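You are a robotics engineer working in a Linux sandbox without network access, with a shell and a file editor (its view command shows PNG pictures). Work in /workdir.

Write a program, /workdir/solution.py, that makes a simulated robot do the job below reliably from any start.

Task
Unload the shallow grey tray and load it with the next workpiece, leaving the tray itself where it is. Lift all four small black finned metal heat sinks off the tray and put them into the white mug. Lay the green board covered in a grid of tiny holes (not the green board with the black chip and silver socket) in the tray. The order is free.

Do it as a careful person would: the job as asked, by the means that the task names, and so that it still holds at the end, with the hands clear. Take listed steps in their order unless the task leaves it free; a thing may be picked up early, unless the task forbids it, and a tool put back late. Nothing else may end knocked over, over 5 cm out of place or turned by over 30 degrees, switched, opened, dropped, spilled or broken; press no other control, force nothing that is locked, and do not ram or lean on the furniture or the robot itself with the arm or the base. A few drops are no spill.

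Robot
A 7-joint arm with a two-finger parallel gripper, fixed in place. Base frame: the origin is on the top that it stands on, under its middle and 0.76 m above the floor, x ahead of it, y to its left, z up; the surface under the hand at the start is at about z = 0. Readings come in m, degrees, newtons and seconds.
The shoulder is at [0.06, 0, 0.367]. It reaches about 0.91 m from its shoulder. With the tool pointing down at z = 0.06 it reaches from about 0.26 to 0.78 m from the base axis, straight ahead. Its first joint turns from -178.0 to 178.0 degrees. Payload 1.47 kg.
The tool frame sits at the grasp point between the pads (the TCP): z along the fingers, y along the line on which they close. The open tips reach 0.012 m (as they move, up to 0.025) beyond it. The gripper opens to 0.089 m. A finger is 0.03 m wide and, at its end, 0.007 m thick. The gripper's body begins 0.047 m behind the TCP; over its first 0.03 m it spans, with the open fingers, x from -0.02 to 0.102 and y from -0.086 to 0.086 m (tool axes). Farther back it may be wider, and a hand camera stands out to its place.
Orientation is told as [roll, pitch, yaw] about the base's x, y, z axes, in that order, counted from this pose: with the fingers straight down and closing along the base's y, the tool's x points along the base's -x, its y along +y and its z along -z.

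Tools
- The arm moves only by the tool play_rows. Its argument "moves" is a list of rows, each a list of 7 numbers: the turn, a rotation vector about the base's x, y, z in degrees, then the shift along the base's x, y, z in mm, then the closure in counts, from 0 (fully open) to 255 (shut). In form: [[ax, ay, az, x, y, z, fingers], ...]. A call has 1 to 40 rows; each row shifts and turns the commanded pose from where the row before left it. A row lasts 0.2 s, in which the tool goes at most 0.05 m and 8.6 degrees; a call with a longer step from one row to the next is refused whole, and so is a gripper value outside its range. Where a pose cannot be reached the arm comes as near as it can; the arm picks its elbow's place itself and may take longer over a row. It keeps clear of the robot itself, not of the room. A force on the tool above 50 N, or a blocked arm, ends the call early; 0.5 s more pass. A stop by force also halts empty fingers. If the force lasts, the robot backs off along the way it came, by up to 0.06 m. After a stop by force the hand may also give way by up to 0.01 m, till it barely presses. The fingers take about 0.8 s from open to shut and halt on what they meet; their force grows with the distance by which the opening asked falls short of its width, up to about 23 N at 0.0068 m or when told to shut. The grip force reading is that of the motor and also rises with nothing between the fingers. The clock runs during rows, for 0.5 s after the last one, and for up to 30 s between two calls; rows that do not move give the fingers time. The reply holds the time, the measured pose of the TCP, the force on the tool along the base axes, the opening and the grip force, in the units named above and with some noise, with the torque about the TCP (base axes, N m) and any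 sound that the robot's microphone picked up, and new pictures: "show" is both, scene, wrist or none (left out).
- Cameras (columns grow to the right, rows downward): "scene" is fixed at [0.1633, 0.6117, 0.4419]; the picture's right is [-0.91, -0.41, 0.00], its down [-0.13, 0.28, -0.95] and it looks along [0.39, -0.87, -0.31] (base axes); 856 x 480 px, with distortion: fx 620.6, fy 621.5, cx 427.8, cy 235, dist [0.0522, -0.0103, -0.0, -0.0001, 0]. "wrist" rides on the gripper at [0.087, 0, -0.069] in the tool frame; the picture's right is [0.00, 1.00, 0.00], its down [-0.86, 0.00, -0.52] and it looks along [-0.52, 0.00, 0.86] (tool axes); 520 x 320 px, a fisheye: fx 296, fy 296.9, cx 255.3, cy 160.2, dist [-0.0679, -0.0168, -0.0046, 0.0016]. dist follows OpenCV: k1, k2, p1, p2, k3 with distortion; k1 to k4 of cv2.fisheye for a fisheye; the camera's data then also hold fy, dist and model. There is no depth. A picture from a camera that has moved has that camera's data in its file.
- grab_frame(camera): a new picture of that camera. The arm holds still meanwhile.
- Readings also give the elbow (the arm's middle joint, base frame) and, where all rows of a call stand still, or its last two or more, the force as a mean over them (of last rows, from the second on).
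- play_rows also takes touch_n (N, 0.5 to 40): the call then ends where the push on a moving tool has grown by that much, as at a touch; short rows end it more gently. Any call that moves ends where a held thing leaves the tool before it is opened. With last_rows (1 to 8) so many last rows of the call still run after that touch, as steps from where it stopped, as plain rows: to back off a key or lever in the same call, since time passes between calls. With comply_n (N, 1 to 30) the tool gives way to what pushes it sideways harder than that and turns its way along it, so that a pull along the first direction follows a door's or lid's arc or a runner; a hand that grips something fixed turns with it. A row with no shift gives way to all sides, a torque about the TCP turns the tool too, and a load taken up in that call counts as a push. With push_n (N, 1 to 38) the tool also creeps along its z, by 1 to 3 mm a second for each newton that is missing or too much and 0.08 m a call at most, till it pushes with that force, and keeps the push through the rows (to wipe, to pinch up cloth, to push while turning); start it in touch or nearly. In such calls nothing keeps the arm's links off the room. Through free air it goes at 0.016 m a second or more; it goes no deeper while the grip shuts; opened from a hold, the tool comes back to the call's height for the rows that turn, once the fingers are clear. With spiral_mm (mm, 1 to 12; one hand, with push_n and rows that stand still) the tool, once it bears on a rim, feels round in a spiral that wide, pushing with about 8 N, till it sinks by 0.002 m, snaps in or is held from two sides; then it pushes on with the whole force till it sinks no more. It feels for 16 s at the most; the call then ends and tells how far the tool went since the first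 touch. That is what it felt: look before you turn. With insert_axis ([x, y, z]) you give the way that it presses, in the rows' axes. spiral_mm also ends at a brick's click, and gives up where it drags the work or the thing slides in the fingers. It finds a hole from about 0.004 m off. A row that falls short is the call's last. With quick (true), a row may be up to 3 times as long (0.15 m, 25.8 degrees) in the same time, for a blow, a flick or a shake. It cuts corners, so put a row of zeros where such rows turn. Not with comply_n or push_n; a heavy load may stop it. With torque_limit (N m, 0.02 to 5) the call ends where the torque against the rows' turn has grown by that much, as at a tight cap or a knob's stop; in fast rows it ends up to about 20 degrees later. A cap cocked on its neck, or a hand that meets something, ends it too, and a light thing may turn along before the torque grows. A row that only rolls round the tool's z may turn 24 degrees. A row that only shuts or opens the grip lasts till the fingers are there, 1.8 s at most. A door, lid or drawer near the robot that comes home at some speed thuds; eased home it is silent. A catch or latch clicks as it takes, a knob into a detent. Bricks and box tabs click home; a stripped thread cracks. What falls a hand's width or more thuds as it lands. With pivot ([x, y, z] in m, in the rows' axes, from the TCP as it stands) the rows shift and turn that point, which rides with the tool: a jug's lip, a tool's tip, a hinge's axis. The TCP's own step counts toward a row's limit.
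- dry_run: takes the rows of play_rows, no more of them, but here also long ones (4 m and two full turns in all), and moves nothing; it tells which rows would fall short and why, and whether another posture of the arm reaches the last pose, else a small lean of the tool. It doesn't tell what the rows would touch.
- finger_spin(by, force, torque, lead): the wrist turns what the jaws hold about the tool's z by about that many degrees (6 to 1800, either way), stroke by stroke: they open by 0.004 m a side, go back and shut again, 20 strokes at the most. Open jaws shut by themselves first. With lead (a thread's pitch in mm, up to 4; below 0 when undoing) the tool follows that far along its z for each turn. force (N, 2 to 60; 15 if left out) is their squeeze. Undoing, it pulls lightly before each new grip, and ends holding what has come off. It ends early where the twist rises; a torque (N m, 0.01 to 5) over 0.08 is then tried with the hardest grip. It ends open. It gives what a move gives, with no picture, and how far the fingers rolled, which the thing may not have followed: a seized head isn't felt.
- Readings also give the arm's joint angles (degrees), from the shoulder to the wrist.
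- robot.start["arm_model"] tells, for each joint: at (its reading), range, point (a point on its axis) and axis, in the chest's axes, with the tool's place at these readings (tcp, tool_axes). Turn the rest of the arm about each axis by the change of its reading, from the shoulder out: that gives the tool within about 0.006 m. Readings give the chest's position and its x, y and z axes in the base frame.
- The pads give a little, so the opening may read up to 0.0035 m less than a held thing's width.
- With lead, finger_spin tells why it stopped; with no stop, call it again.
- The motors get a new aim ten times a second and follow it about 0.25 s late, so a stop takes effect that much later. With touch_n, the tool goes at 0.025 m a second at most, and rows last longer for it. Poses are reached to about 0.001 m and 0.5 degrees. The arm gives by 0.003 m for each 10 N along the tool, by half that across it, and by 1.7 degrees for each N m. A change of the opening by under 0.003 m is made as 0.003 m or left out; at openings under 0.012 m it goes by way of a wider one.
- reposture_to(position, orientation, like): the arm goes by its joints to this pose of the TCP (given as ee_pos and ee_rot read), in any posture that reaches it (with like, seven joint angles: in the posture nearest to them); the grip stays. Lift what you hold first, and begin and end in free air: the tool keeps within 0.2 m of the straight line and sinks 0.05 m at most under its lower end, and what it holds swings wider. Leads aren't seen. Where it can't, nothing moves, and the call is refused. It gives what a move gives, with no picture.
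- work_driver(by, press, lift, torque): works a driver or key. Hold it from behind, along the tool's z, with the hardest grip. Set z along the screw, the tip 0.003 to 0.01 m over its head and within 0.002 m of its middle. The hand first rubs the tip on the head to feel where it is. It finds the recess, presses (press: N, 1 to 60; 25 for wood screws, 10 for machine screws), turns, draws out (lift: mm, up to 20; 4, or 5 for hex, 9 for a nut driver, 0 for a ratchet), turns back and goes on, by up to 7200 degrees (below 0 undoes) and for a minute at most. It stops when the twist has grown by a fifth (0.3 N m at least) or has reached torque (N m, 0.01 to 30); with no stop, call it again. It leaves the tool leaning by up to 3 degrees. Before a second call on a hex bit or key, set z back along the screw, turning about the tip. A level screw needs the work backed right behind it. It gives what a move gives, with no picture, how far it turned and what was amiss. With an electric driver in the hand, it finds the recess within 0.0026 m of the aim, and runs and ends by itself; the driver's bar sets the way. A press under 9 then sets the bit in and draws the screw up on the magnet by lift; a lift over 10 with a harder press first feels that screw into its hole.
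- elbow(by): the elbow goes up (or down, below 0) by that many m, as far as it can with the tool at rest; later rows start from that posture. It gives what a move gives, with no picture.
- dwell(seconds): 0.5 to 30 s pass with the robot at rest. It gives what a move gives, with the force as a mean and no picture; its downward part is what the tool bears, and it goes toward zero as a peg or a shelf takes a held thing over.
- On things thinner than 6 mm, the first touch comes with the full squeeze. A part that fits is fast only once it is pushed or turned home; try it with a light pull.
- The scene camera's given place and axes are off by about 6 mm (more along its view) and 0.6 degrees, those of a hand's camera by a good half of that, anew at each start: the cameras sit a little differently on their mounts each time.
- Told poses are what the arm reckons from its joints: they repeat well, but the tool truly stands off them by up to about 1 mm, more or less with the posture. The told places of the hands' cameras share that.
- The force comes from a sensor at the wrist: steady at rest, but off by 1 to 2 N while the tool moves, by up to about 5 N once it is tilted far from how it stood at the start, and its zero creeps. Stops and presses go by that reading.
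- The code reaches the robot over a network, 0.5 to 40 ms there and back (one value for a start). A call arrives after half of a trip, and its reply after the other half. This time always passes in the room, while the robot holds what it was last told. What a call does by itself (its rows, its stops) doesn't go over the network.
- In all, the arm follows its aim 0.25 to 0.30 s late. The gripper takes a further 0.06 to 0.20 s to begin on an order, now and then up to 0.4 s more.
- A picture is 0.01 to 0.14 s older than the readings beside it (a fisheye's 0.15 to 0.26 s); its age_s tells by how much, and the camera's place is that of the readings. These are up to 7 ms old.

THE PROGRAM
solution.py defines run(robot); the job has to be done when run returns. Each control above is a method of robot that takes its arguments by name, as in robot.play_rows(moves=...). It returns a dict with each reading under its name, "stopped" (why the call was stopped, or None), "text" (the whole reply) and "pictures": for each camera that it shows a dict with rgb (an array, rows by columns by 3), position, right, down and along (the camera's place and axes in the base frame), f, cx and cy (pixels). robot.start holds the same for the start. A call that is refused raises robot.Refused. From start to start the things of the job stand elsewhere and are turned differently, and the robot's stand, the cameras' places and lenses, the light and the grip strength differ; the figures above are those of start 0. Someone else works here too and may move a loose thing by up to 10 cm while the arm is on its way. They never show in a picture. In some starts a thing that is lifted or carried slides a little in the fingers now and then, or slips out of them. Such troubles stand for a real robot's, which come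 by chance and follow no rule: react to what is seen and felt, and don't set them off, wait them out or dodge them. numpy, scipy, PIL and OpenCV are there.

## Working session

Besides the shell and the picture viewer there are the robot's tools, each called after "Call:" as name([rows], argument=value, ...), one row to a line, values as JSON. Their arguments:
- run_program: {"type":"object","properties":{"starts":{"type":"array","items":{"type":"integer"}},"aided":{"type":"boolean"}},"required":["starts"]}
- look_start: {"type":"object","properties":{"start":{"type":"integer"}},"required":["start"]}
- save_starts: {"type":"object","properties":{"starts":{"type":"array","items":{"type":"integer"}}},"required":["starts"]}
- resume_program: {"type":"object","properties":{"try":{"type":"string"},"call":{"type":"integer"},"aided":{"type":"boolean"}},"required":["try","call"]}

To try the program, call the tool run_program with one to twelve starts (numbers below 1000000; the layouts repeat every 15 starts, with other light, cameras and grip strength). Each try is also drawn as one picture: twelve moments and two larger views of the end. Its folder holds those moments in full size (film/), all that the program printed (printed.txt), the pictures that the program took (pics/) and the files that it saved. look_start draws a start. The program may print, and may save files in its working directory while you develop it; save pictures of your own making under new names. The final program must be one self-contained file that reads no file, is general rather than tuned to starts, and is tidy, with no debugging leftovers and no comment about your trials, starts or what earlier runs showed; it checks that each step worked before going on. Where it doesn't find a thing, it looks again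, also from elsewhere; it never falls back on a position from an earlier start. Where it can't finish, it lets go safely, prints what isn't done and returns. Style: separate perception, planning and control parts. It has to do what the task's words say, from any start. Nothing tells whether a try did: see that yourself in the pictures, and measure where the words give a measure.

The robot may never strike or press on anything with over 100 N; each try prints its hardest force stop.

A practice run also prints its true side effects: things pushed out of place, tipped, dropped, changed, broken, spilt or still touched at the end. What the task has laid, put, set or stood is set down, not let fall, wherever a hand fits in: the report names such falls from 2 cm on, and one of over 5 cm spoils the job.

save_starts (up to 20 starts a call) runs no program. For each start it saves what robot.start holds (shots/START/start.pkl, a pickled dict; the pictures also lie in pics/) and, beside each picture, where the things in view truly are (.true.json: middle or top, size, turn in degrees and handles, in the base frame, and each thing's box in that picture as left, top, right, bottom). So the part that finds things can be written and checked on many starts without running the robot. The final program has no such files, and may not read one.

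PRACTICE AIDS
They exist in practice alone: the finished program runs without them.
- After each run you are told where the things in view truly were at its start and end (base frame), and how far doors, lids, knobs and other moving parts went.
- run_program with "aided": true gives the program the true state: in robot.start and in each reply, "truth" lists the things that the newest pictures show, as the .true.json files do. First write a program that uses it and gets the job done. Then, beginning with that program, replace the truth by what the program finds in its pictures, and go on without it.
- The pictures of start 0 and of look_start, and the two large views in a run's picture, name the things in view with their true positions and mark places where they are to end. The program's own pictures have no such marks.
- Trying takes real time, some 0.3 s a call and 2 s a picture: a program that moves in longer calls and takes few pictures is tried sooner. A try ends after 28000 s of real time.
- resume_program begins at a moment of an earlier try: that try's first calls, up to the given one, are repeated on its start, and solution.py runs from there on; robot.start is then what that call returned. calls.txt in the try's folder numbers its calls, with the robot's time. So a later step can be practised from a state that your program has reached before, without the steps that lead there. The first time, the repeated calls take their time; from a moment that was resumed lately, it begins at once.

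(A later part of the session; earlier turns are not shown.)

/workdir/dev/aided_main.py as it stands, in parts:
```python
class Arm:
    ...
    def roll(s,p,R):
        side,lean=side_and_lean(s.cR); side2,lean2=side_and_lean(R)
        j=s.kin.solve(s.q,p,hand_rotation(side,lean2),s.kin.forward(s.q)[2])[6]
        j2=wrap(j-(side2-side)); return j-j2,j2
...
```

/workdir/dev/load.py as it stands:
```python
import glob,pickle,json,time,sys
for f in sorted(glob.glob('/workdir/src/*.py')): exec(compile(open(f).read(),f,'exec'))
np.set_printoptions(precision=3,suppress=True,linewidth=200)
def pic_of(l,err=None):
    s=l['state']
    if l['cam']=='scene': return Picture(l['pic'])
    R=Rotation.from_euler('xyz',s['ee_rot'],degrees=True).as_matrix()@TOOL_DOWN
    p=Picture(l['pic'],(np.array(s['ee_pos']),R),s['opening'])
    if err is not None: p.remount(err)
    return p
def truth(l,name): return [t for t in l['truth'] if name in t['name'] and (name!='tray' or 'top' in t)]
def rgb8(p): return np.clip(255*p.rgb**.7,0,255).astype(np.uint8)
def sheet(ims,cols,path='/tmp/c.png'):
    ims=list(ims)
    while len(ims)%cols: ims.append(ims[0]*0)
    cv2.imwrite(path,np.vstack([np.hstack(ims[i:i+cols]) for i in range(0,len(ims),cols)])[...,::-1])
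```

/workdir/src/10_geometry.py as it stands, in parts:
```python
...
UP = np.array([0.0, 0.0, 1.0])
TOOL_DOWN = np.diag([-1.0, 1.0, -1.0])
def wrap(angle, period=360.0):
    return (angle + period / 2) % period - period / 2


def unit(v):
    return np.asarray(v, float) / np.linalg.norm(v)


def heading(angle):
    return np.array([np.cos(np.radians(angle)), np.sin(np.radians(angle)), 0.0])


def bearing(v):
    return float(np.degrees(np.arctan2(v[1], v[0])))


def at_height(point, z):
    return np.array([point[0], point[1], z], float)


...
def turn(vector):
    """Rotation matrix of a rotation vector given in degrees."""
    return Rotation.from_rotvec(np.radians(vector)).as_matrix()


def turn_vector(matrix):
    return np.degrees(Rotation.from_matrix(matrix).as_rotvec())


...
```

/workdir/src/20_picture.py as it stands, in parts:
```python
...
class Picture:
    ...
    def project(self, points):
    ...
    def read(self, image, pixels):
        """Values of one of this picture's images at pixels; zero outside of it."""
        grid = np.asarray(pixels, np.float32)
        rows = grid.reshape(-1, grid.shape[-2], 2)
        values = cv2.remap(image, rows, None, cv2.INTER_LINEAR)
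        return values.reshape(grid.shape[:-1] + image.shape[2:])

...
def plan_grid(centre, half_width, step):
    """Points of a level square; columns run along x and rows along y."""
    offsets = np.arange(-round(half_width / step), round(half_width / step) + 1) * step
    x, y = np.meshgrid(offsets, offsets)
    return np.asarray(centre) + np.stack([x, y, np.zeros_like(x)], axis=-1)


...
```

```bash
cd /workdir && cat > /tmp/a.py <<'E'
exec(open('/workdir/dev/load.py').read())
ims=[]
for n in range(35):
    s=pickle.load(open(f'shots/{n}/start.pkl','rb')); d=s['pictures']['wrist']
    R=Rotation.from_euler('xyz',s['ee_rot'],degrees=True).as_matrix()@TOOL_DOWN
    if n<12: print(n,R.T@(np.array(d['position'])-s['ee_pos'])*1000,R.T@d['along'],d['f'],d['cx'],d['cy'],d['dist'],d['rgb'].shape,s['opening'])
    if n<6: ims.append(cv2.resize(d['rgb'][170:,:],None,fx=1.6,fy=1.6,interpolation=cv2.INTER_CUBIC))
sheet(ims,2)
E
python /tmp/a.py
```

```text
0 [ 87.1   0.6 -70. ] [-0.518 -0.001  0.856] 296.0 255.3 160.2 [-0.068 -0.017 -0.005  0.002] (320, 520, 3) 0.0888
1 [ 86.3   1.  -69.8] [-0.516 -0.001  0.857] 296.0 255.3 160.2 [-0.068 -0.017 -0.005  0.002] (320, 520, 3) 0.0888
2 [ 86.4  -0.1 -69.6] [-0.516 -0.001  0.856] 296.0 255.3 160.2 [-0.068 -0.017 -0.005  0.002] (320, 520, 3) 0.0888
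3 [ 86.422   0.349 -69.449] [-0.516  0.001  0.857] 296.0 255.3 160.2 [-0.068 -0.017 -0.005  0.002] (320, 520, 3) 0.0888
4 [ 86.241   0.529 -69.5  ] [-0.518  0.     0.855] 296.0 255.3 160.2 [-0.068 -0.017 -0.005  0.002] (320, 520, 3) 0.0889
5 [ 87.3   0.6 -69.4] [-0.518 -0.001  0.856] 296.0 255.3 160.2 [-0.068 -0.017 -0.005  0.002] (320, 520, 3) 0.089
6 [ 86.9   0.7 -69.9] [-0.517 -0.     0.856] 296.0 255.3 160.2 [-0.068 -0.017 -0.005  0.002] (320, 520, 3) 0.0887
7 [ 86.301  -0.22  -69.3  ] [-0.518 -0.002  0.855] 296.0 255.3 160.2 [-0.068 -0.017 -0.005  0.002] (320, 520, 3) 0.0888
8 [ 86.082   0.4   -67.85 ] [-0.516 -0.001  0.857] 296.0 255.3 160.2 [-0.068 -0.017 -0.005  0.002] (320, 520, 3) 0.0888
9 [ 85.6    -0.221 -69.5  ] [-0.517  0.002  0.856] 296.0 255.3 160.2 [-0.068 -0.017 -0.005  0.002] (320, 520, 3) 0.0887
10 [ 86.099  -0.429 -69.501] [-0.517 -0.002  0.856] 296.0 255.3 160.2 [-0.068 -0.017 -0.005  0.002] (320, 520, 3) 0.0887
11 [ 86.1  -0.6 -69.8] [-0.516  0.     0.857] 296.0 255.3 160.2 [-0.068 -0.017 -0.005  0.002] (320, 520, 3) 0.0888
```

View /tmp/c.png

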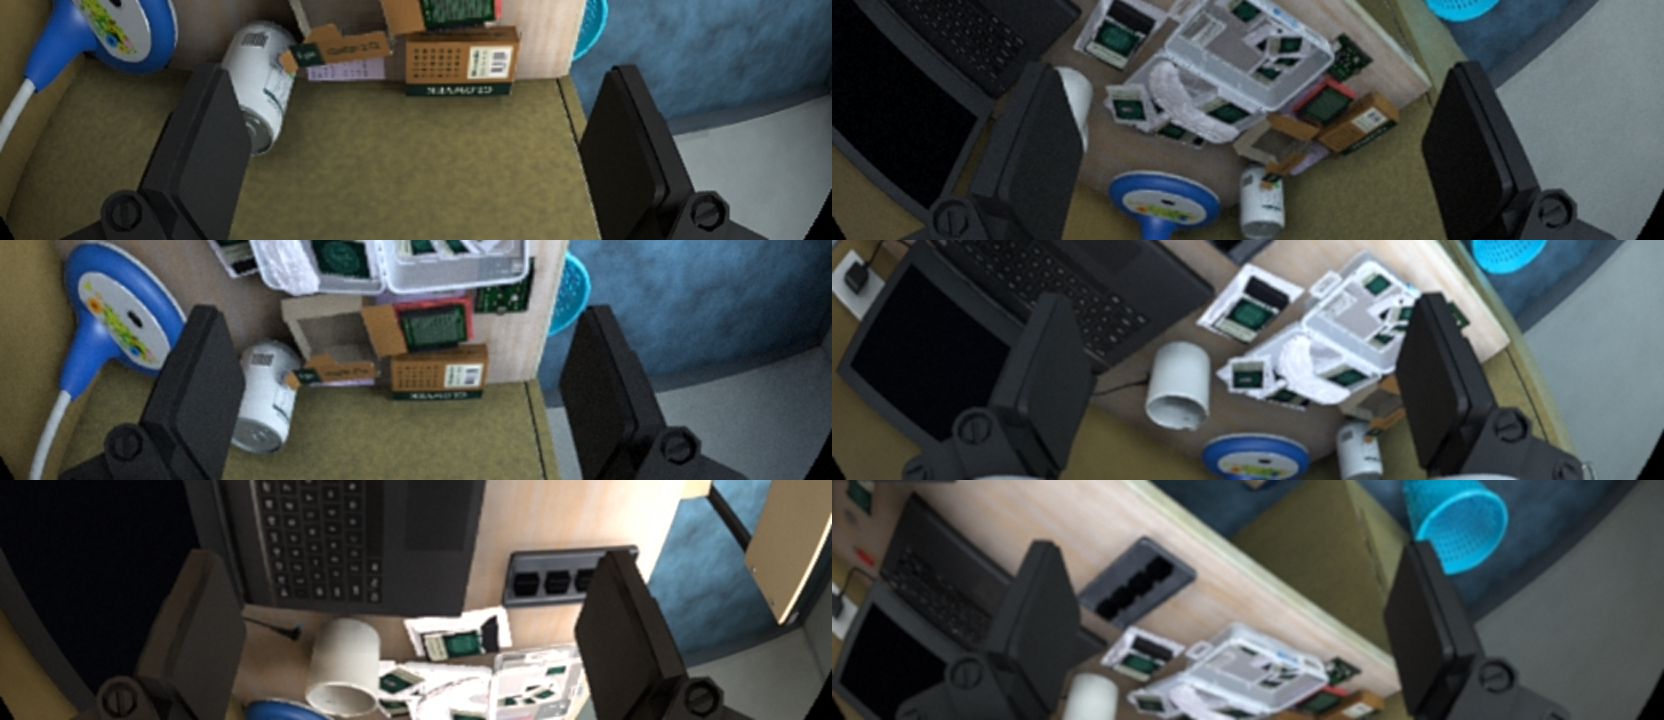

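```bash
cd /workdir && cat > /tmp/a.py <<'E'
exec(open('/workdir/dev/load.py').read())
ims=[]
for n in (3,4):
    L=pickle.load(open(f'runs/007_start{n}/log.pkl','rb'))
    P=[l for l in L if l['cam']=='wrist' and l['state']['opening']>0.088]
    for l in P:
        s=l['state'];d=l['pic'];R=Rotation.from_euler('xyz',s['ee_rot'],degrees=True).as_matrix()@TOOL_DOWN
        print(n,R.T@(np.array(d['position'])-s['ee_pos'])*1000,R.T@d['along'],s['opening'])
    m=np.max([l['pic']['rgb'] for l in P],axis=0)
    m=(255*(m/255)**.6).astype(np.uint8)
    a=cv2.resize(m[185:320,70:190],None,fx=4,fy=4,interpolation=cv2.INTER_CUBIC);b=cv2.resize(m[185:320,330:450],None,fx=4,fy=4,interpolation=cv2.INTER_CUBIC)
    ims+=[a,b]
sheet(ims,4)
E
python /tmp/a.py
```

```text
3 [ 86.774   0.384 -69.558] [-0.516 -0.002  0.857] 0.0888
3 [ 87.236  -0.091 -69.458] [-0.518 -0.001  0.855] 0.0888
3 [ 86.694  -0.354 -69.604] [-0.519  0.     0.855] 0.0888
3 [ 86.608   0.519 -69.236] [-0.516 -0.001  0.857] 0.0888
3 [ 86.628   0.515 -69.78 ] [-0.515 -0.001  0.857] 0.0888
3 [ 87.261   0.141 -69.17 ] [-0.518 -0.002  0.856] 0.0883
3 [ 87.152  -0.145 -69.246] [-0.518 -0.002  0.855] 0.0883
4 [ 87.68    0.274 -69.37 ] [-0.516  0.     0.857] 0.0889
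4 [ 87.296  -0.507 -69.736] [-0.517 -0.002  0.856] 0.0889
4 [ 86.049  -0.39  -69.65 ] [-0.517 -0.001  0.856] 0.0889
4 [ 87.511   0.378 -69.739] [-0.516  0.     0.856] 0.0889
4 [ 87.228   0.181 -68.919] [-0.516 -0.     0.857] 0.0889
4 [ 87.12   -0.477 -69.633] [-0.517 -0.002  0.856] 0.0884
4 [ 87.397  -0.187 -69.319] [-0.517 -0.001  0.856] 0.0884
```

View /tmp/c.png

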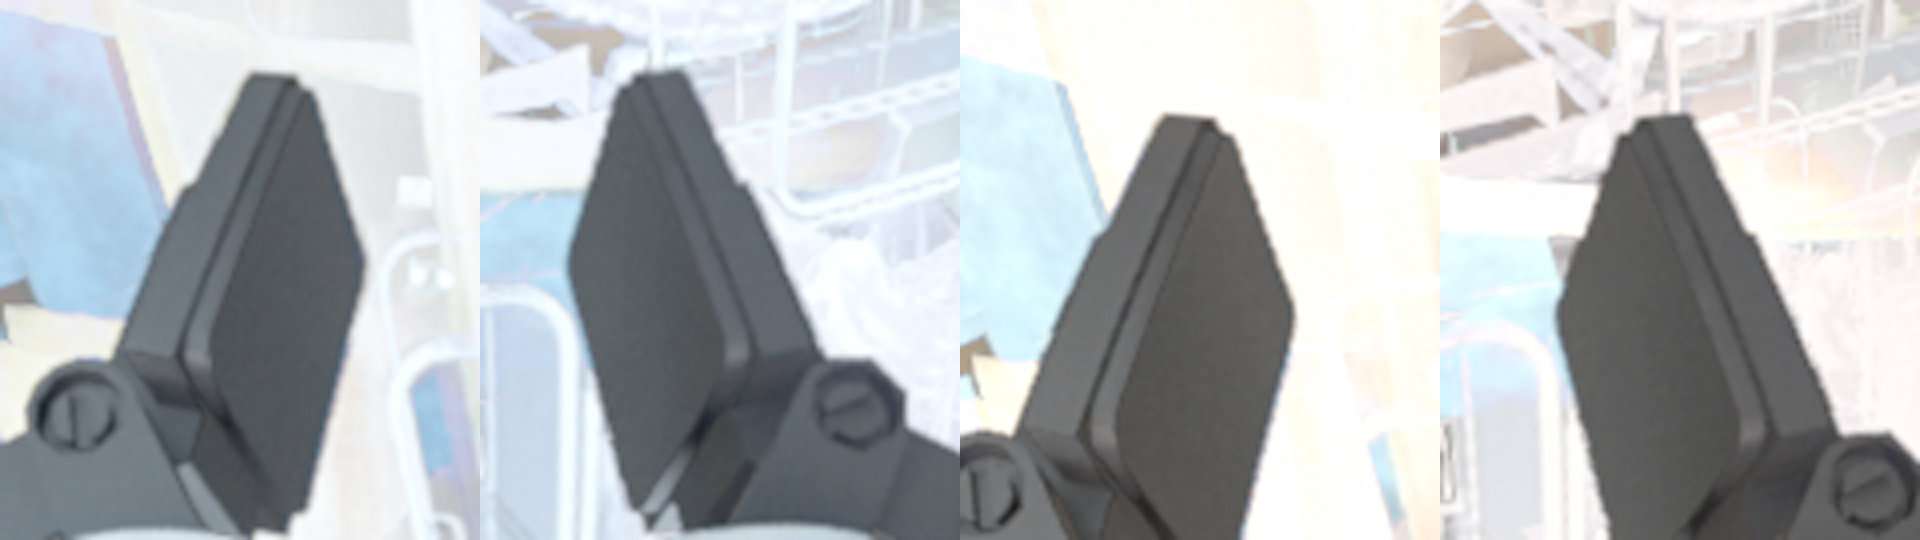

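```bash
cd /workdir && cat > /tmp/a.py <<'E'
exec(open('/workdir/dev/load.py').read())
ims=[]
for n in (0,1,4,7):
    L=pickle.load(open(f'runs/007_start{n}/log.pkl','rb'))
    sel=[L[1],L[2]]+[l for l in L if l['tag'] in('board','pre')][:3]
    for l in sel:
        b=truth(L[1],'perfor') or truth(L[2],'perfor'); b=b[0]
        p=pic_of(l); g=plan_grid([0,0,0],0.06,0.12/300)@turn(UP*b['yaw']).T+at_height(b['centre'],0.0115)
        ims.append(p.read(rgb8(p),p.project(g)))
    while len(ims)%5: ims.append(ims[0]*0)
sheet(ims,5)
E
python /tmp/a.py
```

```text
(no output)
```

View /tmp/c.png

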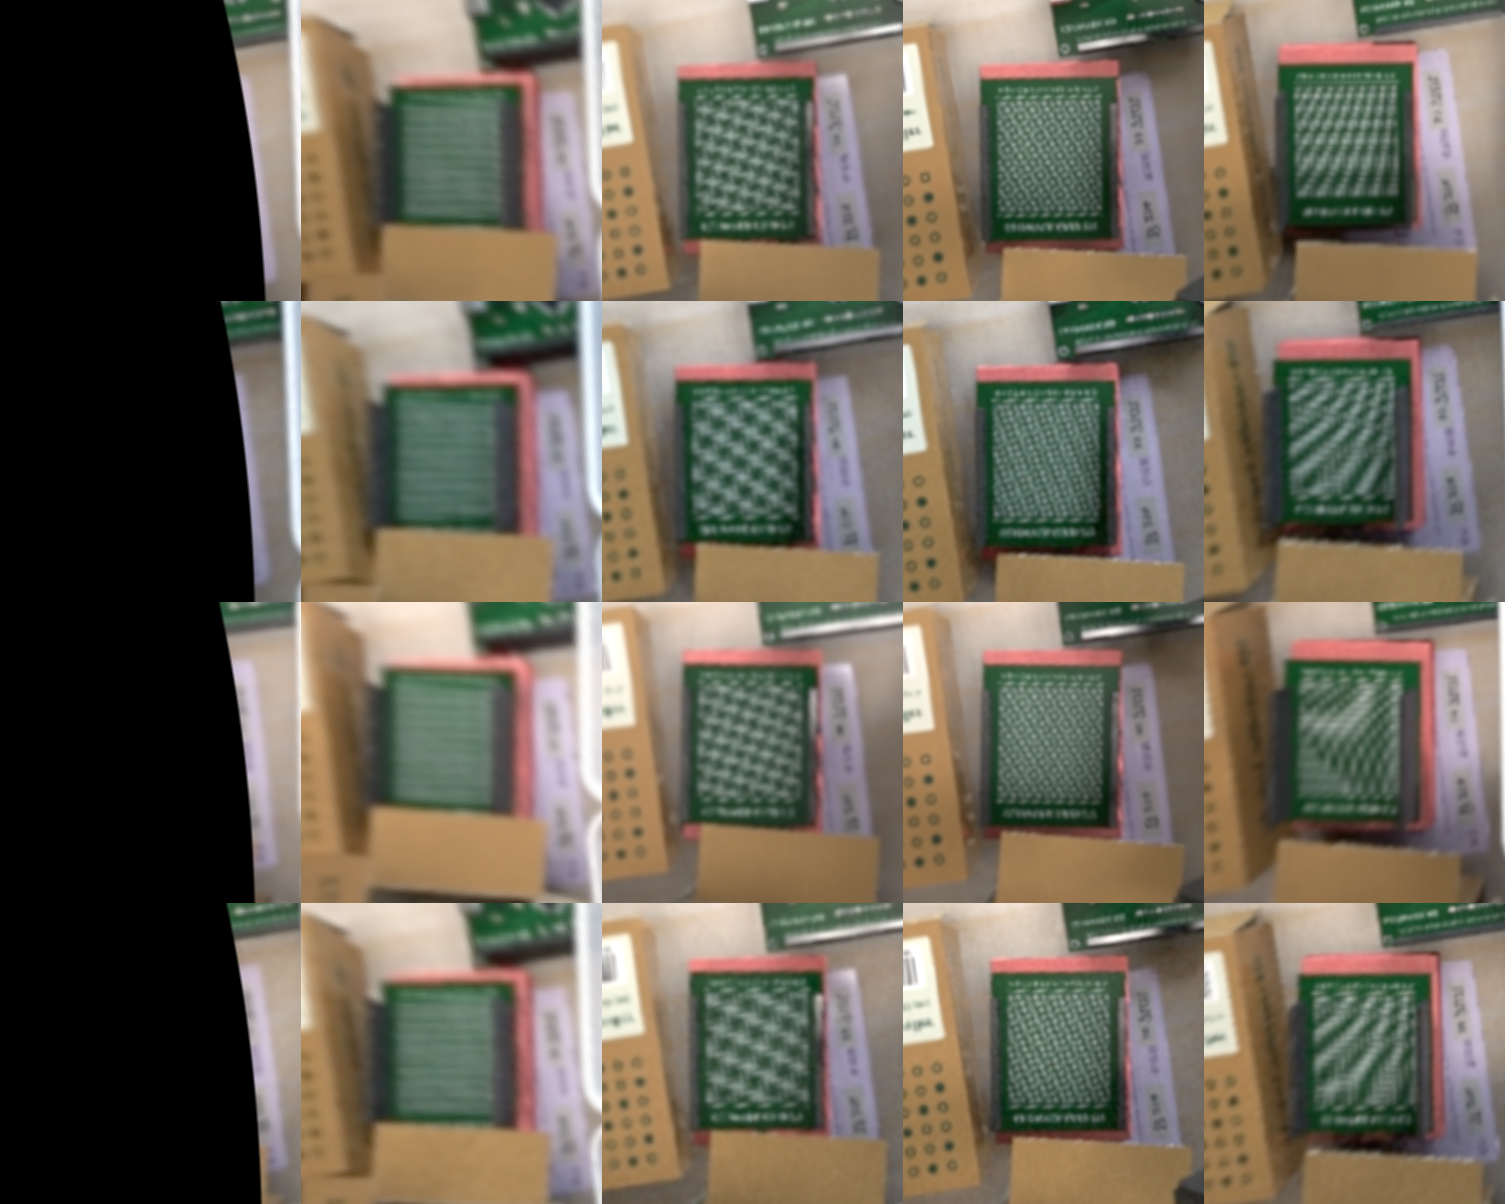

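```bash
cd /workdir && cat > src/00_head.py <<'E'
from dataclasses import dataclass

import cv2
import numpy as np
from scipy.optimize import least_squares
from scipy.spatial.transform import Rotation

FULL_OPENING = 0.089


E
cat >> src/10_geometry.py <<'E'


def box_corners(xs, ys, zs):
    return np.array([[x, y, z] for x in xs for y in ys for z in zs])


def rounded_ring(length, width, radius, z):
    """Points round a level rectangle with rounded corners, anticlockwise."""
    return np.array([[sx * (length / 2 - radius), sy * (width / 2 - radius), z]
                     + radius * heading(90 * k + step)
                     for k, (sx, sy) in enumerate([(1, 1), (-1, 1), (-1, -1), (1, -1)])
                     for step in np.linspace(0, 90, 9)])


@dataclass(frozen=True)
class Pose:
    position: np.ndarray
    rotation: np.ndarray

    @staticmethod
    def level(position, yaw=0.0):
        return Pose(np.asarray(position, float), turn(UP * yaw))

    @property
    def yaw(self):
        return bearing(self.rotation[:, 0])

    def to_world(self, points):
        return self.position + np.asarray(points) @ self.rotation.T

    def to_local(self, points):
        return (np.asarray(points) - self.position) @ self.rotation

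    def moved(self, change):
        """Shifted by three numbers (m) and turned about its origin by three more (degrees)."""
        return Pose(self.position + change[:3], turn(change[3:]) @ self.rotation)


E
cat > src/20_picture.py <<'E'
# ---------------------------------------------------------------------------
# Perception: pictures
# ---------------------------------------------------------------------------

def finger_reach(opening):
    """How far the fingertips stand out beyond the TCP."""
    return 0.025 - 0.013 * (opening / FULL_OPENING) ** 3


def finger_boxes(opening):
    """Corners of boxes round the fingers and their links, in the tool frame."""
    half, tip = opening / 2, finger_reach(opening)
    parts = [((-0.017, 0.017), (-0.002, 0.009), (-0.045, 0.002)),
             ((-0.015, 0.015), (0.000, 0.016), (-0.050, -0.008)),
             ((-0.018, 0.018), (0.000, 0.024), (-0.075, -0.038)),
             ((-0.012, 0.012), (0.010, 0.055), (-0.075, -0.050))]
    return [box_corners(xs, sign * (half + np.array(ys)), tip + np.array(zs))
            for xs, ys, zs in parts for sign in (1, -1)]


def told_camera(data):
    axes = np.array([data[k] for k in ("right", "down", "along")], float).T
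    return Pose(np.array(data["position"], float), Rotation.from_matrix(axes).as_matrix())


class Picture:
    """A picture with its camera, as images of grey, log brightness and greenness."""

    def __init__(self, data, camera):
        self.camera = camera
        self.focal = np.array([data["f"], data.get("fy", data["f"])])
        self.middle = np.array([data["cx"], data["cy"]])
        self.dist = np.array(data.get("dist", np.zeros(5)), float)
        self.fisheye = data.get("model") == "fisheye"
        rgb = cv2.GaussianBlur(np.asarray(data["rgb"], np.float32), (0, 0), 0.7)
        self.rgb = rgb / float(np.percentile(rgb.mean(axis=2), 98))
        self.grey = self.rgb.mean(axis=2)
        self.light = np.log(self.grey + 0.03)
        logs = np.log(self.rgb + 0.06)
        self.green = logs[..., 1] - (logs[..., 0] + logs[..., 2]) / 2
        self.usable = np.ones(self.grey.shape, np.float32)
        if self.fisheye:
            v, u = np.indices(self.grey.shape)
            self.usable[np.hypot(u - self.middle[0], v - self.middle[1]) > 0.92 * self.focal[0]] = 0

    def hide(self, corners):
        """Leave out what a convex thing covers."""
        pixels = np.round(self.project(corners)).astype(np.int32)
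        cv2.fillConvexPoly(self.usable, cv2.convexHull(pixels), 0.0)

    def project(self, points):
        local = self.camera.to_local(points)
        xy, depth, k = local[..., :2], local[..., 2], self.dist
        radius = np.maximum(np.hypot(xy[..., 0], xy[..., 1]), 1e-9)
        if self.fisheye:
            angle = np.minimum(np.arctan2(radius, depth), 1.25)
            a = angle ** 2
            bent = angle * (1 + a * (k[0] + a * (k[1] + a * (k[2] + a * k[3]))))
        else:
            slope = np.minimum(radius / np.maximum(depth, 1e-6), 1.5)
            a = slope ** 2
            bent = slope * (1 + a * (k[0] + a * (k[1] + a * k[4])))
        return xy * (bent / radius)[..., None] * self.focal + self.middle

    def read(self, image, pixels):
        """Values of one of this picture's images at pixels; zero outside of it."""
        grid = np.asarray(pixels, np.float32)
        rows = grid.reshape(-1, grid.shape[-2], 2)
        values = cv2.remap(image, rows, None, cv2.INTER_LINEAR)
        return values.reshape(grid.shape[:-1] + image.shape[2:])

    def shows(self, pixels):
        return self.read(self.usable, pixels) > 0.99

    def pixel_size(self, point):
        return float(np.linalg.norm(point - self.camera.position) / self.focal[0])


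def plan_grid(half_width, step):
    """Points of a level square round the origin; columns run along x and rows along y."""
    offsets = np.arange(-round(half_width / step), round(half_width / step) + 1) * step
    x, y = np.meshgrid(offsets, offsets)
    return np.stack([x, y, np.zeros_like(x)], axis=-1)


# ---------------------------------------------------------------------------
# Perception: fitting shapes to the edges in pictures
# ---------------------------------------------------------------------------

def spread_along(lines, count):
    """Evenly spread points on a list of (from, to) lines, with the lines' directions."""
    lines = np.asarray(lines, float)
    spans = lines[:, 1] - lines[:, 0]
    lengths = np.linalg.norm(spans, axis=1)
    ends = np.cumsum(lengths)
    marks = (np.arange(count) + 0.5) / count * ends[-1]
    index = np.searchsorted(ends, marks)
    directions = spans[index] / lengths[index, None]
    return lines[index, 1] - (ends[index] - marks)[:, None] * directions, directions


def closed(ring):
    return np.stack([ring, np.roll(ring, -1, axis=0)], axis=1)


def silhouette(corners, eye):
    """The corners of a convex thing that bound it, anticlockwise as the eye sees them."""
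    rays = corners - eye
    along = unit(rays.mean(axis=0))
    right = unit(np.cross(along, [0.6, 0.64, 0.48]))
    flat = rays @ np.array([right, np.cross(right, along)]).T / (rays @ along)[:, None]
    return corners[cv2.convexHull(flat.astype(np.float32), returnPoints=False)[:, 0]]


def find_edges(picture, points, directions, reach):
    """Near each point of a line, the best edge within reach (pixels) that is brighter on
    the line's right: its pixel, its normal and its contrast."""
    pixels = picture.project(points)
    along = picture.project(points + 0.001 * directions) - pixels
    normals = along[:, ::-1] * [-1, 1] / np.maximum(np.linalg.norm(along, axis=1), 1e-9)[:, None]
    offsets = np.arange(-reach - 1.5, reach + 1.6, 0.5)
    line = pixels[:, None] + offsets[:, None] * normals[:, None]
    grey, shown = picture.read(picture.grey, line), picture.shows(line)
    rise = (grey[:, 4:] - grey[:, :-4]) * (shown[:, 4:] & shown[:, :-4])
    level = (grey[:, 4:] + grey[:, :-4]) / 2 + 0.05
    liking = np.exp(-0.5 * (offsets[3:-3] / reach) ** 2)
    rows = np.arange(len(points))
    best = (rise[:, 1:-1] / np.sqrt(level[:, 1:-1]) * liking).argmax(axis=1) + 1
    before, peak, after = (rise[rows, best + k] for k in (-1, 0, 1))
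    fraction = np.clip((after - before) / np.maximum(4 * peak - 2 * (before + after), 1e-6), -1, 1)
    found = pixels + (offsets[best + 2] + 0.5 * fraction)[:, None] * normals
    return found, normals, np.where(picture.shows(pixels), peak / level[rows, best], np.nan)


def fit_edges(pictures, outline, first, spread, reaches):
    """Move a shape till its outline lies on edges. outline(eye) gives points and directions in
    the shape's frame; spread tells how unsure the first pose is. Returns the pose, the share
    of the visible outline that lies on an edge, and the share that is visible."""
    spread, change = np.asarray(spread, float), np.zeros(6)
    for reach in reaches:
        pose, marks = first.moved(change * spread), []
        for picture in pictures:
            points, directions = outline(pose.to_local(picture.camera.position))
            marks.append((picture, points, *find_edges(
                picture, pose.to_world(points), directions @ pose.rotation.T, reach)))
        contrast = np.concatenate([mark[4] for mark in marks])
        weights = np.clip(np.nan_to_num(contrast) / 0.2, 0, 1)

        def gaps(x):
            moved = first.moved(x * spread)
            return np.concatenate([np.sum((p.project(moved.to_world(points)) - found) * normals, 1)
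                                   for p, points, found, normals, _ in marks])

        change = least_squares(lambda x: np.r_[weights * gaps(x), x], change, loss="cauchy",
                               f_scale=reach / 4, max_nfev=12).x
    visible = ~np.isnan(contrast)
    agreeing = np.sum((np.abs(gaps(change)) < 1.0) & (weights > 0.4))
    return first.moved(change * spread), agreeing / max(visible.sum(), 1), visible.mean()


E
cat > dev/load.py <<'E'
import glob,pickle,json,time,sys
for f in sorted(glob.glob('/workdir/src/*.py')): exec(compile(open(f).read(),f,'exec'))
np.set_printoptions(precision=3,suppress=True,linewidth=200)
def hand_of(s): return Pose(np.array(s['ee_pos']),Rotation.from_euler('xyz',s['ee_rot'],degrees=True).as_matrix()@TOOL_DOWN)
def pic_of(l,err=None,hide=True):
    cam=told_camera(l['pic'])
    if l['cam']=='scene': return Picture(l['pic'],cam)
    if err is not None: cam=Pose(cam.to_world(err.position),cam.rotation@err.rotation)
    p=Picture(l['pic'],cam)
    if hide:
        for c in finger_boxes(l['state']['opening']): p.hide(hand_of(l['state']).to_world(c))
    return p
def truth(l,name): return [t for t in l['truth'] if name in t['name'] and (name!='tray' or 'top' in t)]
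def rgb8(p): return np.clip(255*p.rgb**.7,0,255).astype(np.uint8)
def sheet(ims,cols,path='/tmp/c.png'):
    ims=list(ims)
    while len(ims)%cols: ims.append(ims[0]*0)
    cv2.imwrite(path,np.vstack([np.hstack(ims[i:i+cols]) for i in range(0,len(ims),cols)])[...,::-1])
def crop(p,pts,size=300,margin=12,col=(255,255,0),extra=None):
    px=p.project(pts); c=(px.min(0)+px.max(0))/2; h=(px.max(0)-px.min(0)).max()/2+margin; k=size/(2*h)
    M=np.array([[k,0,size/2-k*c[0]],[0,k,size/2-k*c[1]]]); im=cv2.warpAffine(rgb8(p),M,(size,size),flags=cv2.INTER_CUBIC)
    for q in px@M[:,:2].T+M[:,2]: cv2.circle(im,tuple(int(round(v*16)) for v in q),14,col,-1,cv2.LINE_AA,4)
    if extra: cv2.putText(im,extra,(4,16),0,.5,(255,0,255),2)
    return im
E
cat > /tmp/a.py <<'E'
exec(open('/workdir/dev/load.py').read())
def tool_picture(P):
    cams=[(hand_of(l['state']),told_camera(l['pic'])) for l in P]
    mount=Pose(np.mean([h.to_local(c.position) for h,c in cams],0),Rotation.from_matrix([h.rotation.T@c.rotation for h,c in cams]).mean().as_matrix())
    return Picture({**P[0]['pic'],'rgb':np.max([l['pic']['rgb'] for l in P],0)},mount)
def fing(m):
    a,zt,b,zt2,t1,t2,h=m
    L=np.array([[[-a,h,zt-.028],[-a,h,zt-.005]],[[-a+.004,h,zt],[a-.004,h,zt]],[[b,h+.003,zt2],[b,h+t1-.0008,zt2]],[[b,h+t1,zt2-.002],[b,h+t1,zt2-.013]],[[b,h+t2,zt2-.019],[b,h+t2,zt2-.031]]])
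    return np.r_[L[:,::-1],L*[1,-1,1]]
m0=np.array([.015,.0115,.015,.012,.007,.008,.0444])
ims=[];PIC={}
for n in (0,1,3,4,5,6,7,8):
    L=pickle.load(open(f'runs/007_start{n}/log.pkl','rb'))
    p=PIC[n]=tool_picture(L[:4])
    e=spread_along(fing(m0),120)
    pose,q,v=fit_edges([p],lambda eye:e,Pose.level([0,0,0]),[.01]*3+[1]*3,(24,16,8,4,2))
    print(n,pose.position*1000,turn_vector(pose.rotation),q,v)
    ims.append(crop(p,pose.to_world(e[0][:60]),400))
sheet(ims,4)
E
python /tmp/a.py
```

```text
0 [ 4.222  1.399 -3.794] [-0.745  0.78  -0.1  ] 0.95 1.0
1 [ 6.979  2.714 -6.324] [-0.76  1.31 -0.67] 0.9166666666666666 1.0
3 [-0.761  0.318  6.669] [ 0.019 -0.287 -0.242] 0.95 1.0
4 [ 3.378  0.126 -4.788] [-0.047  0.482 -0.008] 0.9416666666666667 1.0
5 [-2.606 -2.662  5.796] [ 0.348 -1.043  0.144] 0.9416666666666667 1.0
6 [-2.188  0.975  2.072] [ 0.015 -0.453 -0.404] 0.9333333333333333 1.0
7 [ 1.227 -1.468 -4.207] [0.141 0.054 0.275] 0.925 1.0
8 [-1.865 -1.802  9.24 ] [ 0.335 -0.042  0.1  ] 0.9333333333333333 1.0
```

View /tmp/c.png

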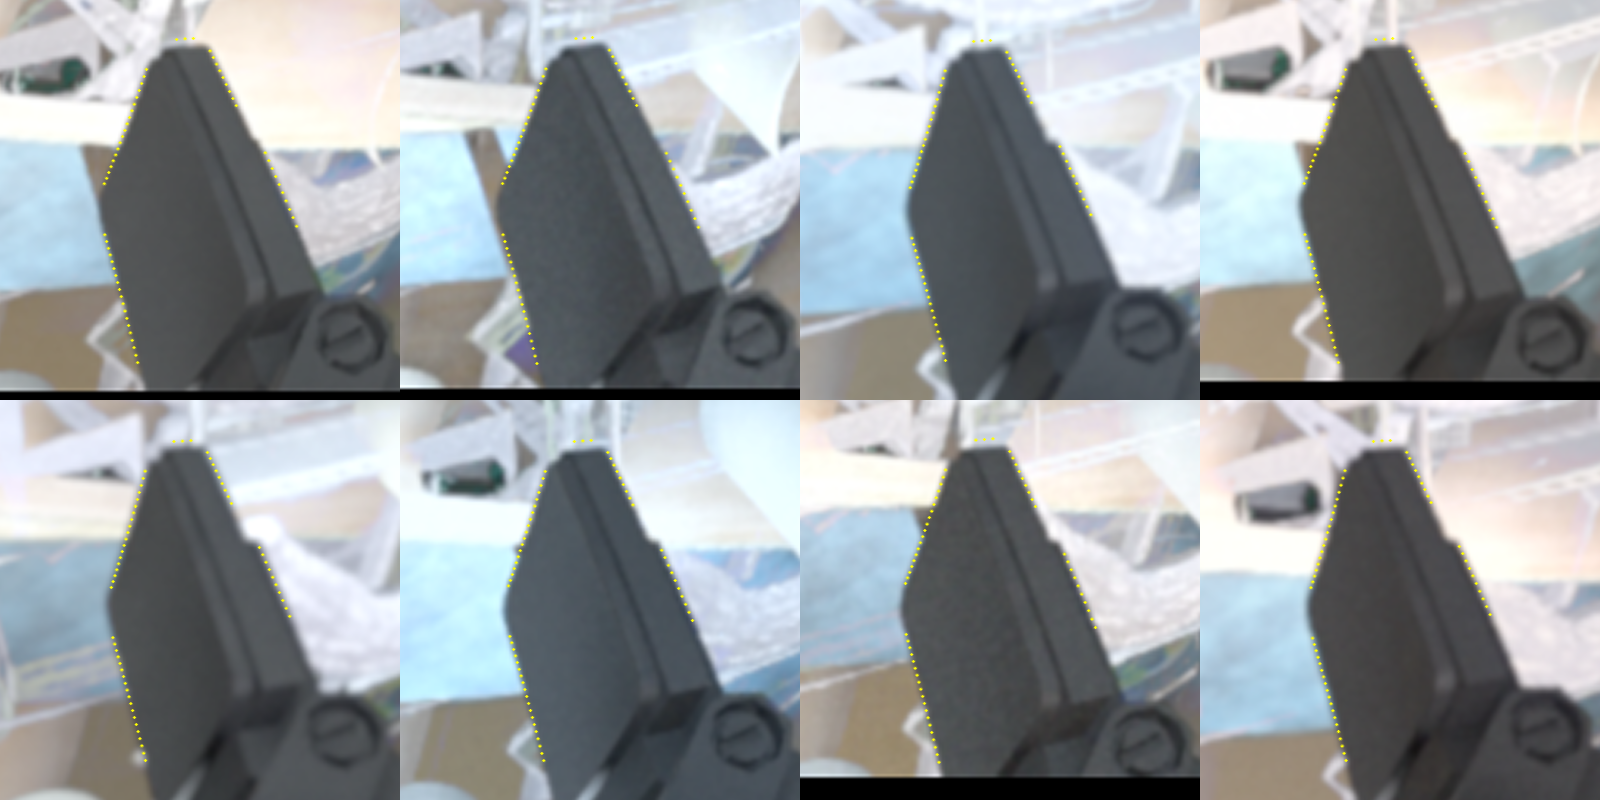

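```bash
cd /workdir && cat > /tmp/b.py <<'E'
exec(open('/workdir/dev/load.py').read())
def tool_picture(P):
    cams=[(hand_of(l['state']),told_camera(l['pic'])) for l in P]
    mount=Pose(np.mean([h.to_local(c.position) for h,c in cams],0),Rotation.from_matrix([h.rotation.T@c.rotation for h,c in cams]).mean().as_matrix())
    return Picture({**P[0]['pic'],'rgb':np.max([l['pic']['rgb'] for l in P],0)},mount)
def fing(m):
    a,zt,b,zt2,t1,t2,h=m
    L=np.array([[[-a,h,zt-.028],[-a,h,zt-.005]],[[-a+.004,h,zt],[a-.004,h,zt]],[[b,h+.003,zt2],[b,h+t1-.0008,zt2]],[[b,h+t1,zt2-.002],[b,h+t1,zt2-.013]],[[b,h+t2,zt2-.019],[b,h+t2,zt2-.031]]])
    return np.r_[L[:,::-1],L*[1,-1,1]]
def calib(p,m,sp=[.01]*3+[1]*3):
    e=spread_along(fing(m),120)
    pose,q,v=fit_edges([p],lambda eye:e,Pose.level([0,0,0]),sp,(24,16,8,4,2))
    true=Pose(pose.to_local(p.camera.position),pose.rotation.T@p.camera.rotation)
    return Pose(p.camera.to_local(true.position),p.camera.rotation.T@true.rotation),q
m0=np.array([.015,.0115,.015,.0112,.007,.008,.0444])
LOGS={n:pickle.load(open(f'runs/007_start{n}/log.pkl','rb')) for n in (0,1,3,4,5,6,7,8)}
E
cat > /tmp/a.py <<'E'
exec(open('/tmp/b.py').read())
TR=np.r_[rounded_ring(.15,.08,.007,.012),rounded_ring(.146,.076,.007,0)]
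ims=[]
for n,L in LOGS.items():
    err,q=calib(tool_picture(L[:4]),m0); print(n,err.position*1000,turn_vector(err.rotation),q)
    t=truth(L[0],'tray')[0]; T=Pose.level(at_height(t['top'],0),t['yaw'])
    for i in (0,1,2,4,6):
        p=pic_of(L[i],err)
        pose,q,v=fit_edges([p],lambda eye:spread_along(closed(silhouette(TR,eye)),100),T,[.01,.01,.01,0,0,3],(8,4,2))
        print('   ',i,T.to_local(pose.position)*1000,round(wrap(pose.yaw-T.yaw),2),round(q,2),v)
        if n in(3,4,8): ims.append(crop(p,pose.to_world(spread_along(closed(silhouette(TR,pose.to_local(p.camera.position))),100)[0]),380))
sheet(ims,5)
E
python /tmp/a.py
```

```text
0 [-0.413  0.768  5.715] [-0.482 -0.691 -0.313] 1.0
    0 [ 1.998 -1.444 -6.157] -0.16 0.8 1.0
    1 [-2.14  -3.484 -5.455] -0.05 0.89 1.0
    2 [-2.846  0.641 -4.829] -0.08 0.98 0.83
    4 [ 1.775 -0.631 -9.291] -1.24 0.77 1.0
    6 [ 0.11  -0.286 -2.499] -0.06 0.71 0.65
1 [-1.177  0.604  9.819] [-1.259 -0.898  0.134] 0.9666666666666667
    0 [ 5.195 -1.449 -6.365] -0.17 0.76 1.0
    1 [-3.594 -5.276 -0.847] 0.04 0.83 1.0
    2 [-6.568  2.186 -2.66 ] 0.23 0.97 0.87
    4 [ 3.714  0.26  -7.904] -0.7 0.74 1.0
    6 [ 3.562  3.768 -0.837] 3.65 0.5 0.66
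3 [ 0.098  3.501 -6.329] [ 0.388 -0.139  0.231] 1.0
    0 [-2.625  1.338 -9.333] -0.01 0.88 1.0
    1 [-0.972 -0.553 -8.112] 0.18 0.86 1.0
    2 [-0.146  0.311 -5.394] -0.1 0.98 0.85
    4 [-0.398  2.1   -8.404] -0.18 0.79 1.0
    6 [ 0.923  2.288 -6.251] 2.49 0.52 0.66
4 [ 0.021 -0.242  6.092] [-0.362 -0.081 -0.016] 0.9833333333333333
    0 [ -0.466  -0.366 -10.133] 1.22 0.84 1.0
    1 [-1.448 -4.549 -4.529] 0.3 0.92 1.0
    2 [-3.379 -1.901 -3.533] 0.41 0.98 0.82
    4 [  0.025   0.203 -10.118] 0.08 0.89 1.0
    6 [ 5.822  0.59  -7.486] 0.24 0.79 0.66
5 [ 1.73   3.094 -7.077] [1.217 0.479 0.061] 0.9833333333333333
    0 [-4.745  1.661 -8.703] 0.51 0.84 1.0
    1 [  0.406  -2.015 -17.517] -0.17 0.81 1.0
    2 [ 4.549 -1.914 -8.085] -0.57 0.96 0.85
    4 [-2.403  1.658 -6.965] 0.11 0.72 1.0
    6 [ 4.188  2.26  -6.119] 0.45 0.71 0.62
6 [-0.308  0.777 -3.494] [ 0.864 -0.226  0.346] 0.925
    0 [ -3.6     0.127 -10.523] 0.07 0.85 1.0
    1 [ -1.409  -2.114 -11.604] 0.11 0.82 1.0
    2 [ 0.26  -0.805 -7.227] -0.36 0.98 0.83
    4 [-0.783  0.904 -8.73 ] -0.08 0.83 1.0
    6 [  7.095  -0.963 -10.913] -0.14 0.78 0.65
7 [ 0.95  -1.037  4.157] [ 0.08   0.25  -0.131] 0.975
    0 [ -0.656  -0.746 -11.891] 0.84 0.96 1.0
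    1 [ 1.711 -3.169 -8.478] -0.02 0.85 1.0
    2 [ 1.897 -1.947 -5.859] -0.12 0.98 0.87
    4 [ 1.058  0.103 -9.714] 0.26 0.77 1.0
    6 [ 7.581 -0.466 -7.364] -0.16 0.79 0.66
8 [ 1.173  3.441 -8.932] [0.142 0.345 0.079] 0.9583333333333334
    0 [ -2.029   0.597 -10.422] 0.13 0.9 1.0
    1 [  0.292  -3.353 -10.228] 0.12 0.86 1.0
    2 [ 0.826 -2.286 -6.269] -0.02 0.99 0.81
    4 [ 1.106  1.104 -4.992] 0.07 0.81 1.0
    6 [ 4.028  2.049 -7.121] 3.37 0.62 0.65
```

View /tmp/c.png

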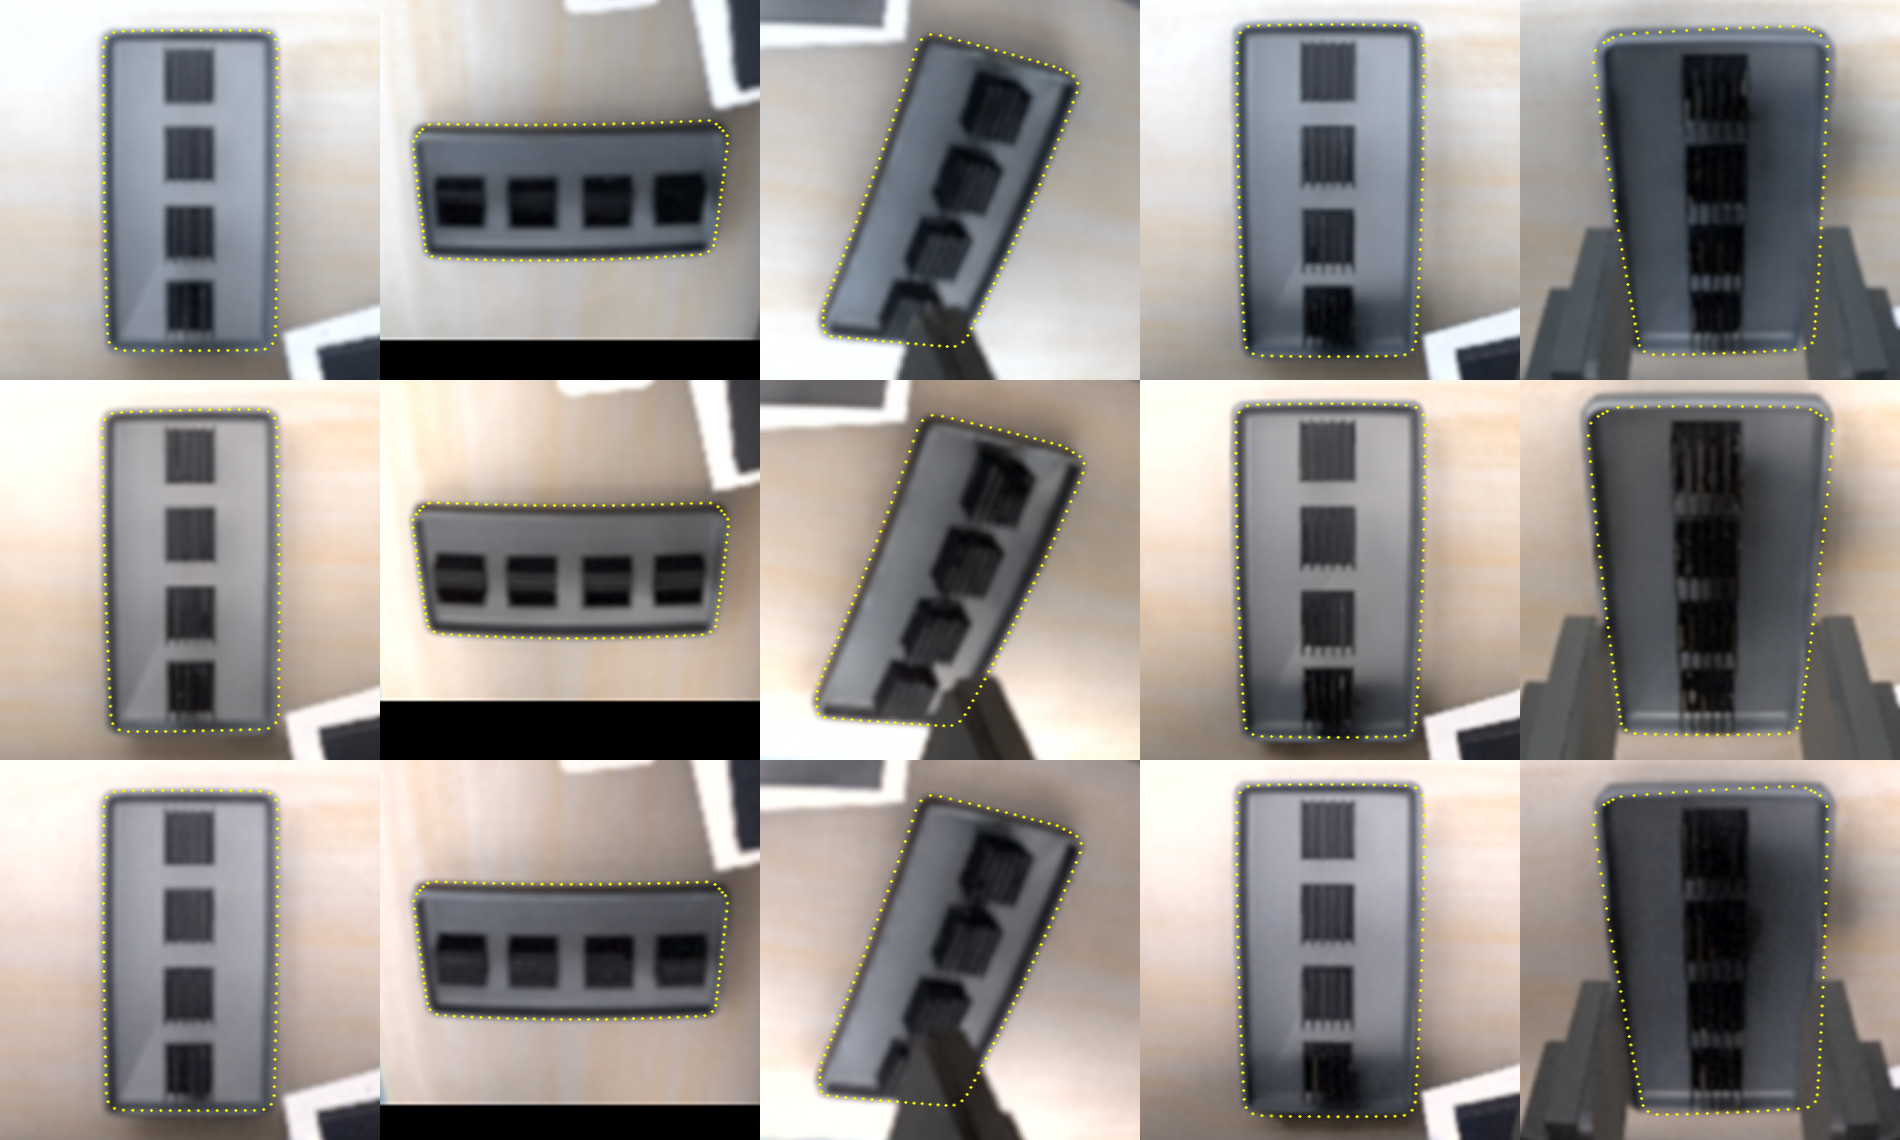

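```bash
cd /workdir && cat > /tmp/a.py <<'E'
exec(open('/tmp/b.py').read())
GT={}
for n,L in LOGS.items():
    err0,q=calib(tool_picture(L[:4]),m0,[.01]*3+[.2]*3)
    hs=truth(L[4],'heat sink'); 
    ls=[L[i] for i in (0,1,2,3,4,6)]
    pics=[pic_of(l,err0) for l in ls]; told=[told_camera(l['pic']) for l in ls]
    x=np.r_[err0.position*1000,turn_vector(err0.rotation),0,0,0,0,0,0]
    def setc(x):
        for p,c in zip(pics,told): p.camera=Pose(c.to_world(x[:3]/1000),c.rotation@turn(x[3:6]))
    base=box_corners([-.0115,.0115],[-.0125,.0125],[-.008,.008])
    for reach in (4,3,2,2):
        setc(x); M=[]
        for p in pics:
            for h in hs:
                P=Pose.level(h['centre'],h['yaw']); pts,d=spread_along(closed(silhouette(base,P.to_local(p.camera.position))),40)
                f,nn,c=find_edges(p,P.to_world(pts),d@P.rotation.T,reach)
                M.append((p,P,pts,f,nn,np.clip(np.nan_to_num(c)/.3,0,1)))
        def g(x):
            setc(x); return np.concatenate([w*np.sum((p.project(P.to_world(pts*(1+x[9:12]/100))+x[6:9]/1000)-f)*nn,1) for p,P,pts,f,nn,w in M]+[x[6:9]*[2,2,20]])
        x=least_squares(g,x,loss='cauchy',f_scale=.5).x
    GT[n]=x; print(n,x,np.median(abs(g(x))).round(2),'| fing',err0.position*1000,turn_vector(err0.rotation))
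pickle.dump(GT,open('/tmp/GT.pkl','wb'))
E
python /tmp/a.py
```

```text
0 [-2.465  1.64   3.158 -0.232 -0.062 -0.411 -0.348  0.35  -0.003 -3.464 -3.544 -4.175] 0.17 | fing [-0.555  1.375  5.414] [-0.093 -0.637 -0.357]
1 [-3.285  2.481  7.301 -0.172 -0.015 -0.066 -0.154  0.412  0.    -3.974 -4.033 -0.312] 0.26 | fing [-1.283  0.752  9.755] [-1.149 -0.848  0.11 ]
3 [-1.003  2.256 -7.963 -0.144  0.07   0.183 -0.501  0.777 -0.    -4.437 -4.702 -5.065] 0.2 | fing [-0.168  2.841 -6.107] [ 0.037 -0.041  0.181]
4 [-0.532 -0.059  3.366 -0.125 -0.008  0.121 -0.942  1.944 -0.002 -4.278 -3.767 -5.53 ] 0.17 | fing [-0.091  0.215  5.872] [-0.082 -0.027 -0.023]
5 [ 1.297  1.342 -8.444 -0.03   0.357  0.147 -0.351 -0.422 -0.001 -4.66  -6.019 -9.679] 0.2 | fing [ 2.358  2.895 -7.01 ] [1.11  0.219 0.099]
6 [-0.888 -0.664 -5.072  0.127 -0.052  0.368  0.049  0.388  0.002 -3.042 -3.464 -4.643] 0.16 | fing [-0.565 -0.769 -2.943] [ 0.038 -0.123  0.309]
7 [-2.186 -0.844  2.159 -0.211  0.778  0.107 -0.863 -2.138  0.002 -2.934 -4.302 -7.683] 0.22 | fing [ 1.459 -1.159  4.222] [ 0.006  0.038 -0.044]
8 [  0.912   3.746 -10.873  -0.148   0.284   0.085  -0.477  -0.145  -0.005  -3.873  -4.809  -5.671] 0.17 | fing [ 1.484  3.188 -8.84 ] [0.017 0.221 0.12 ]
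```

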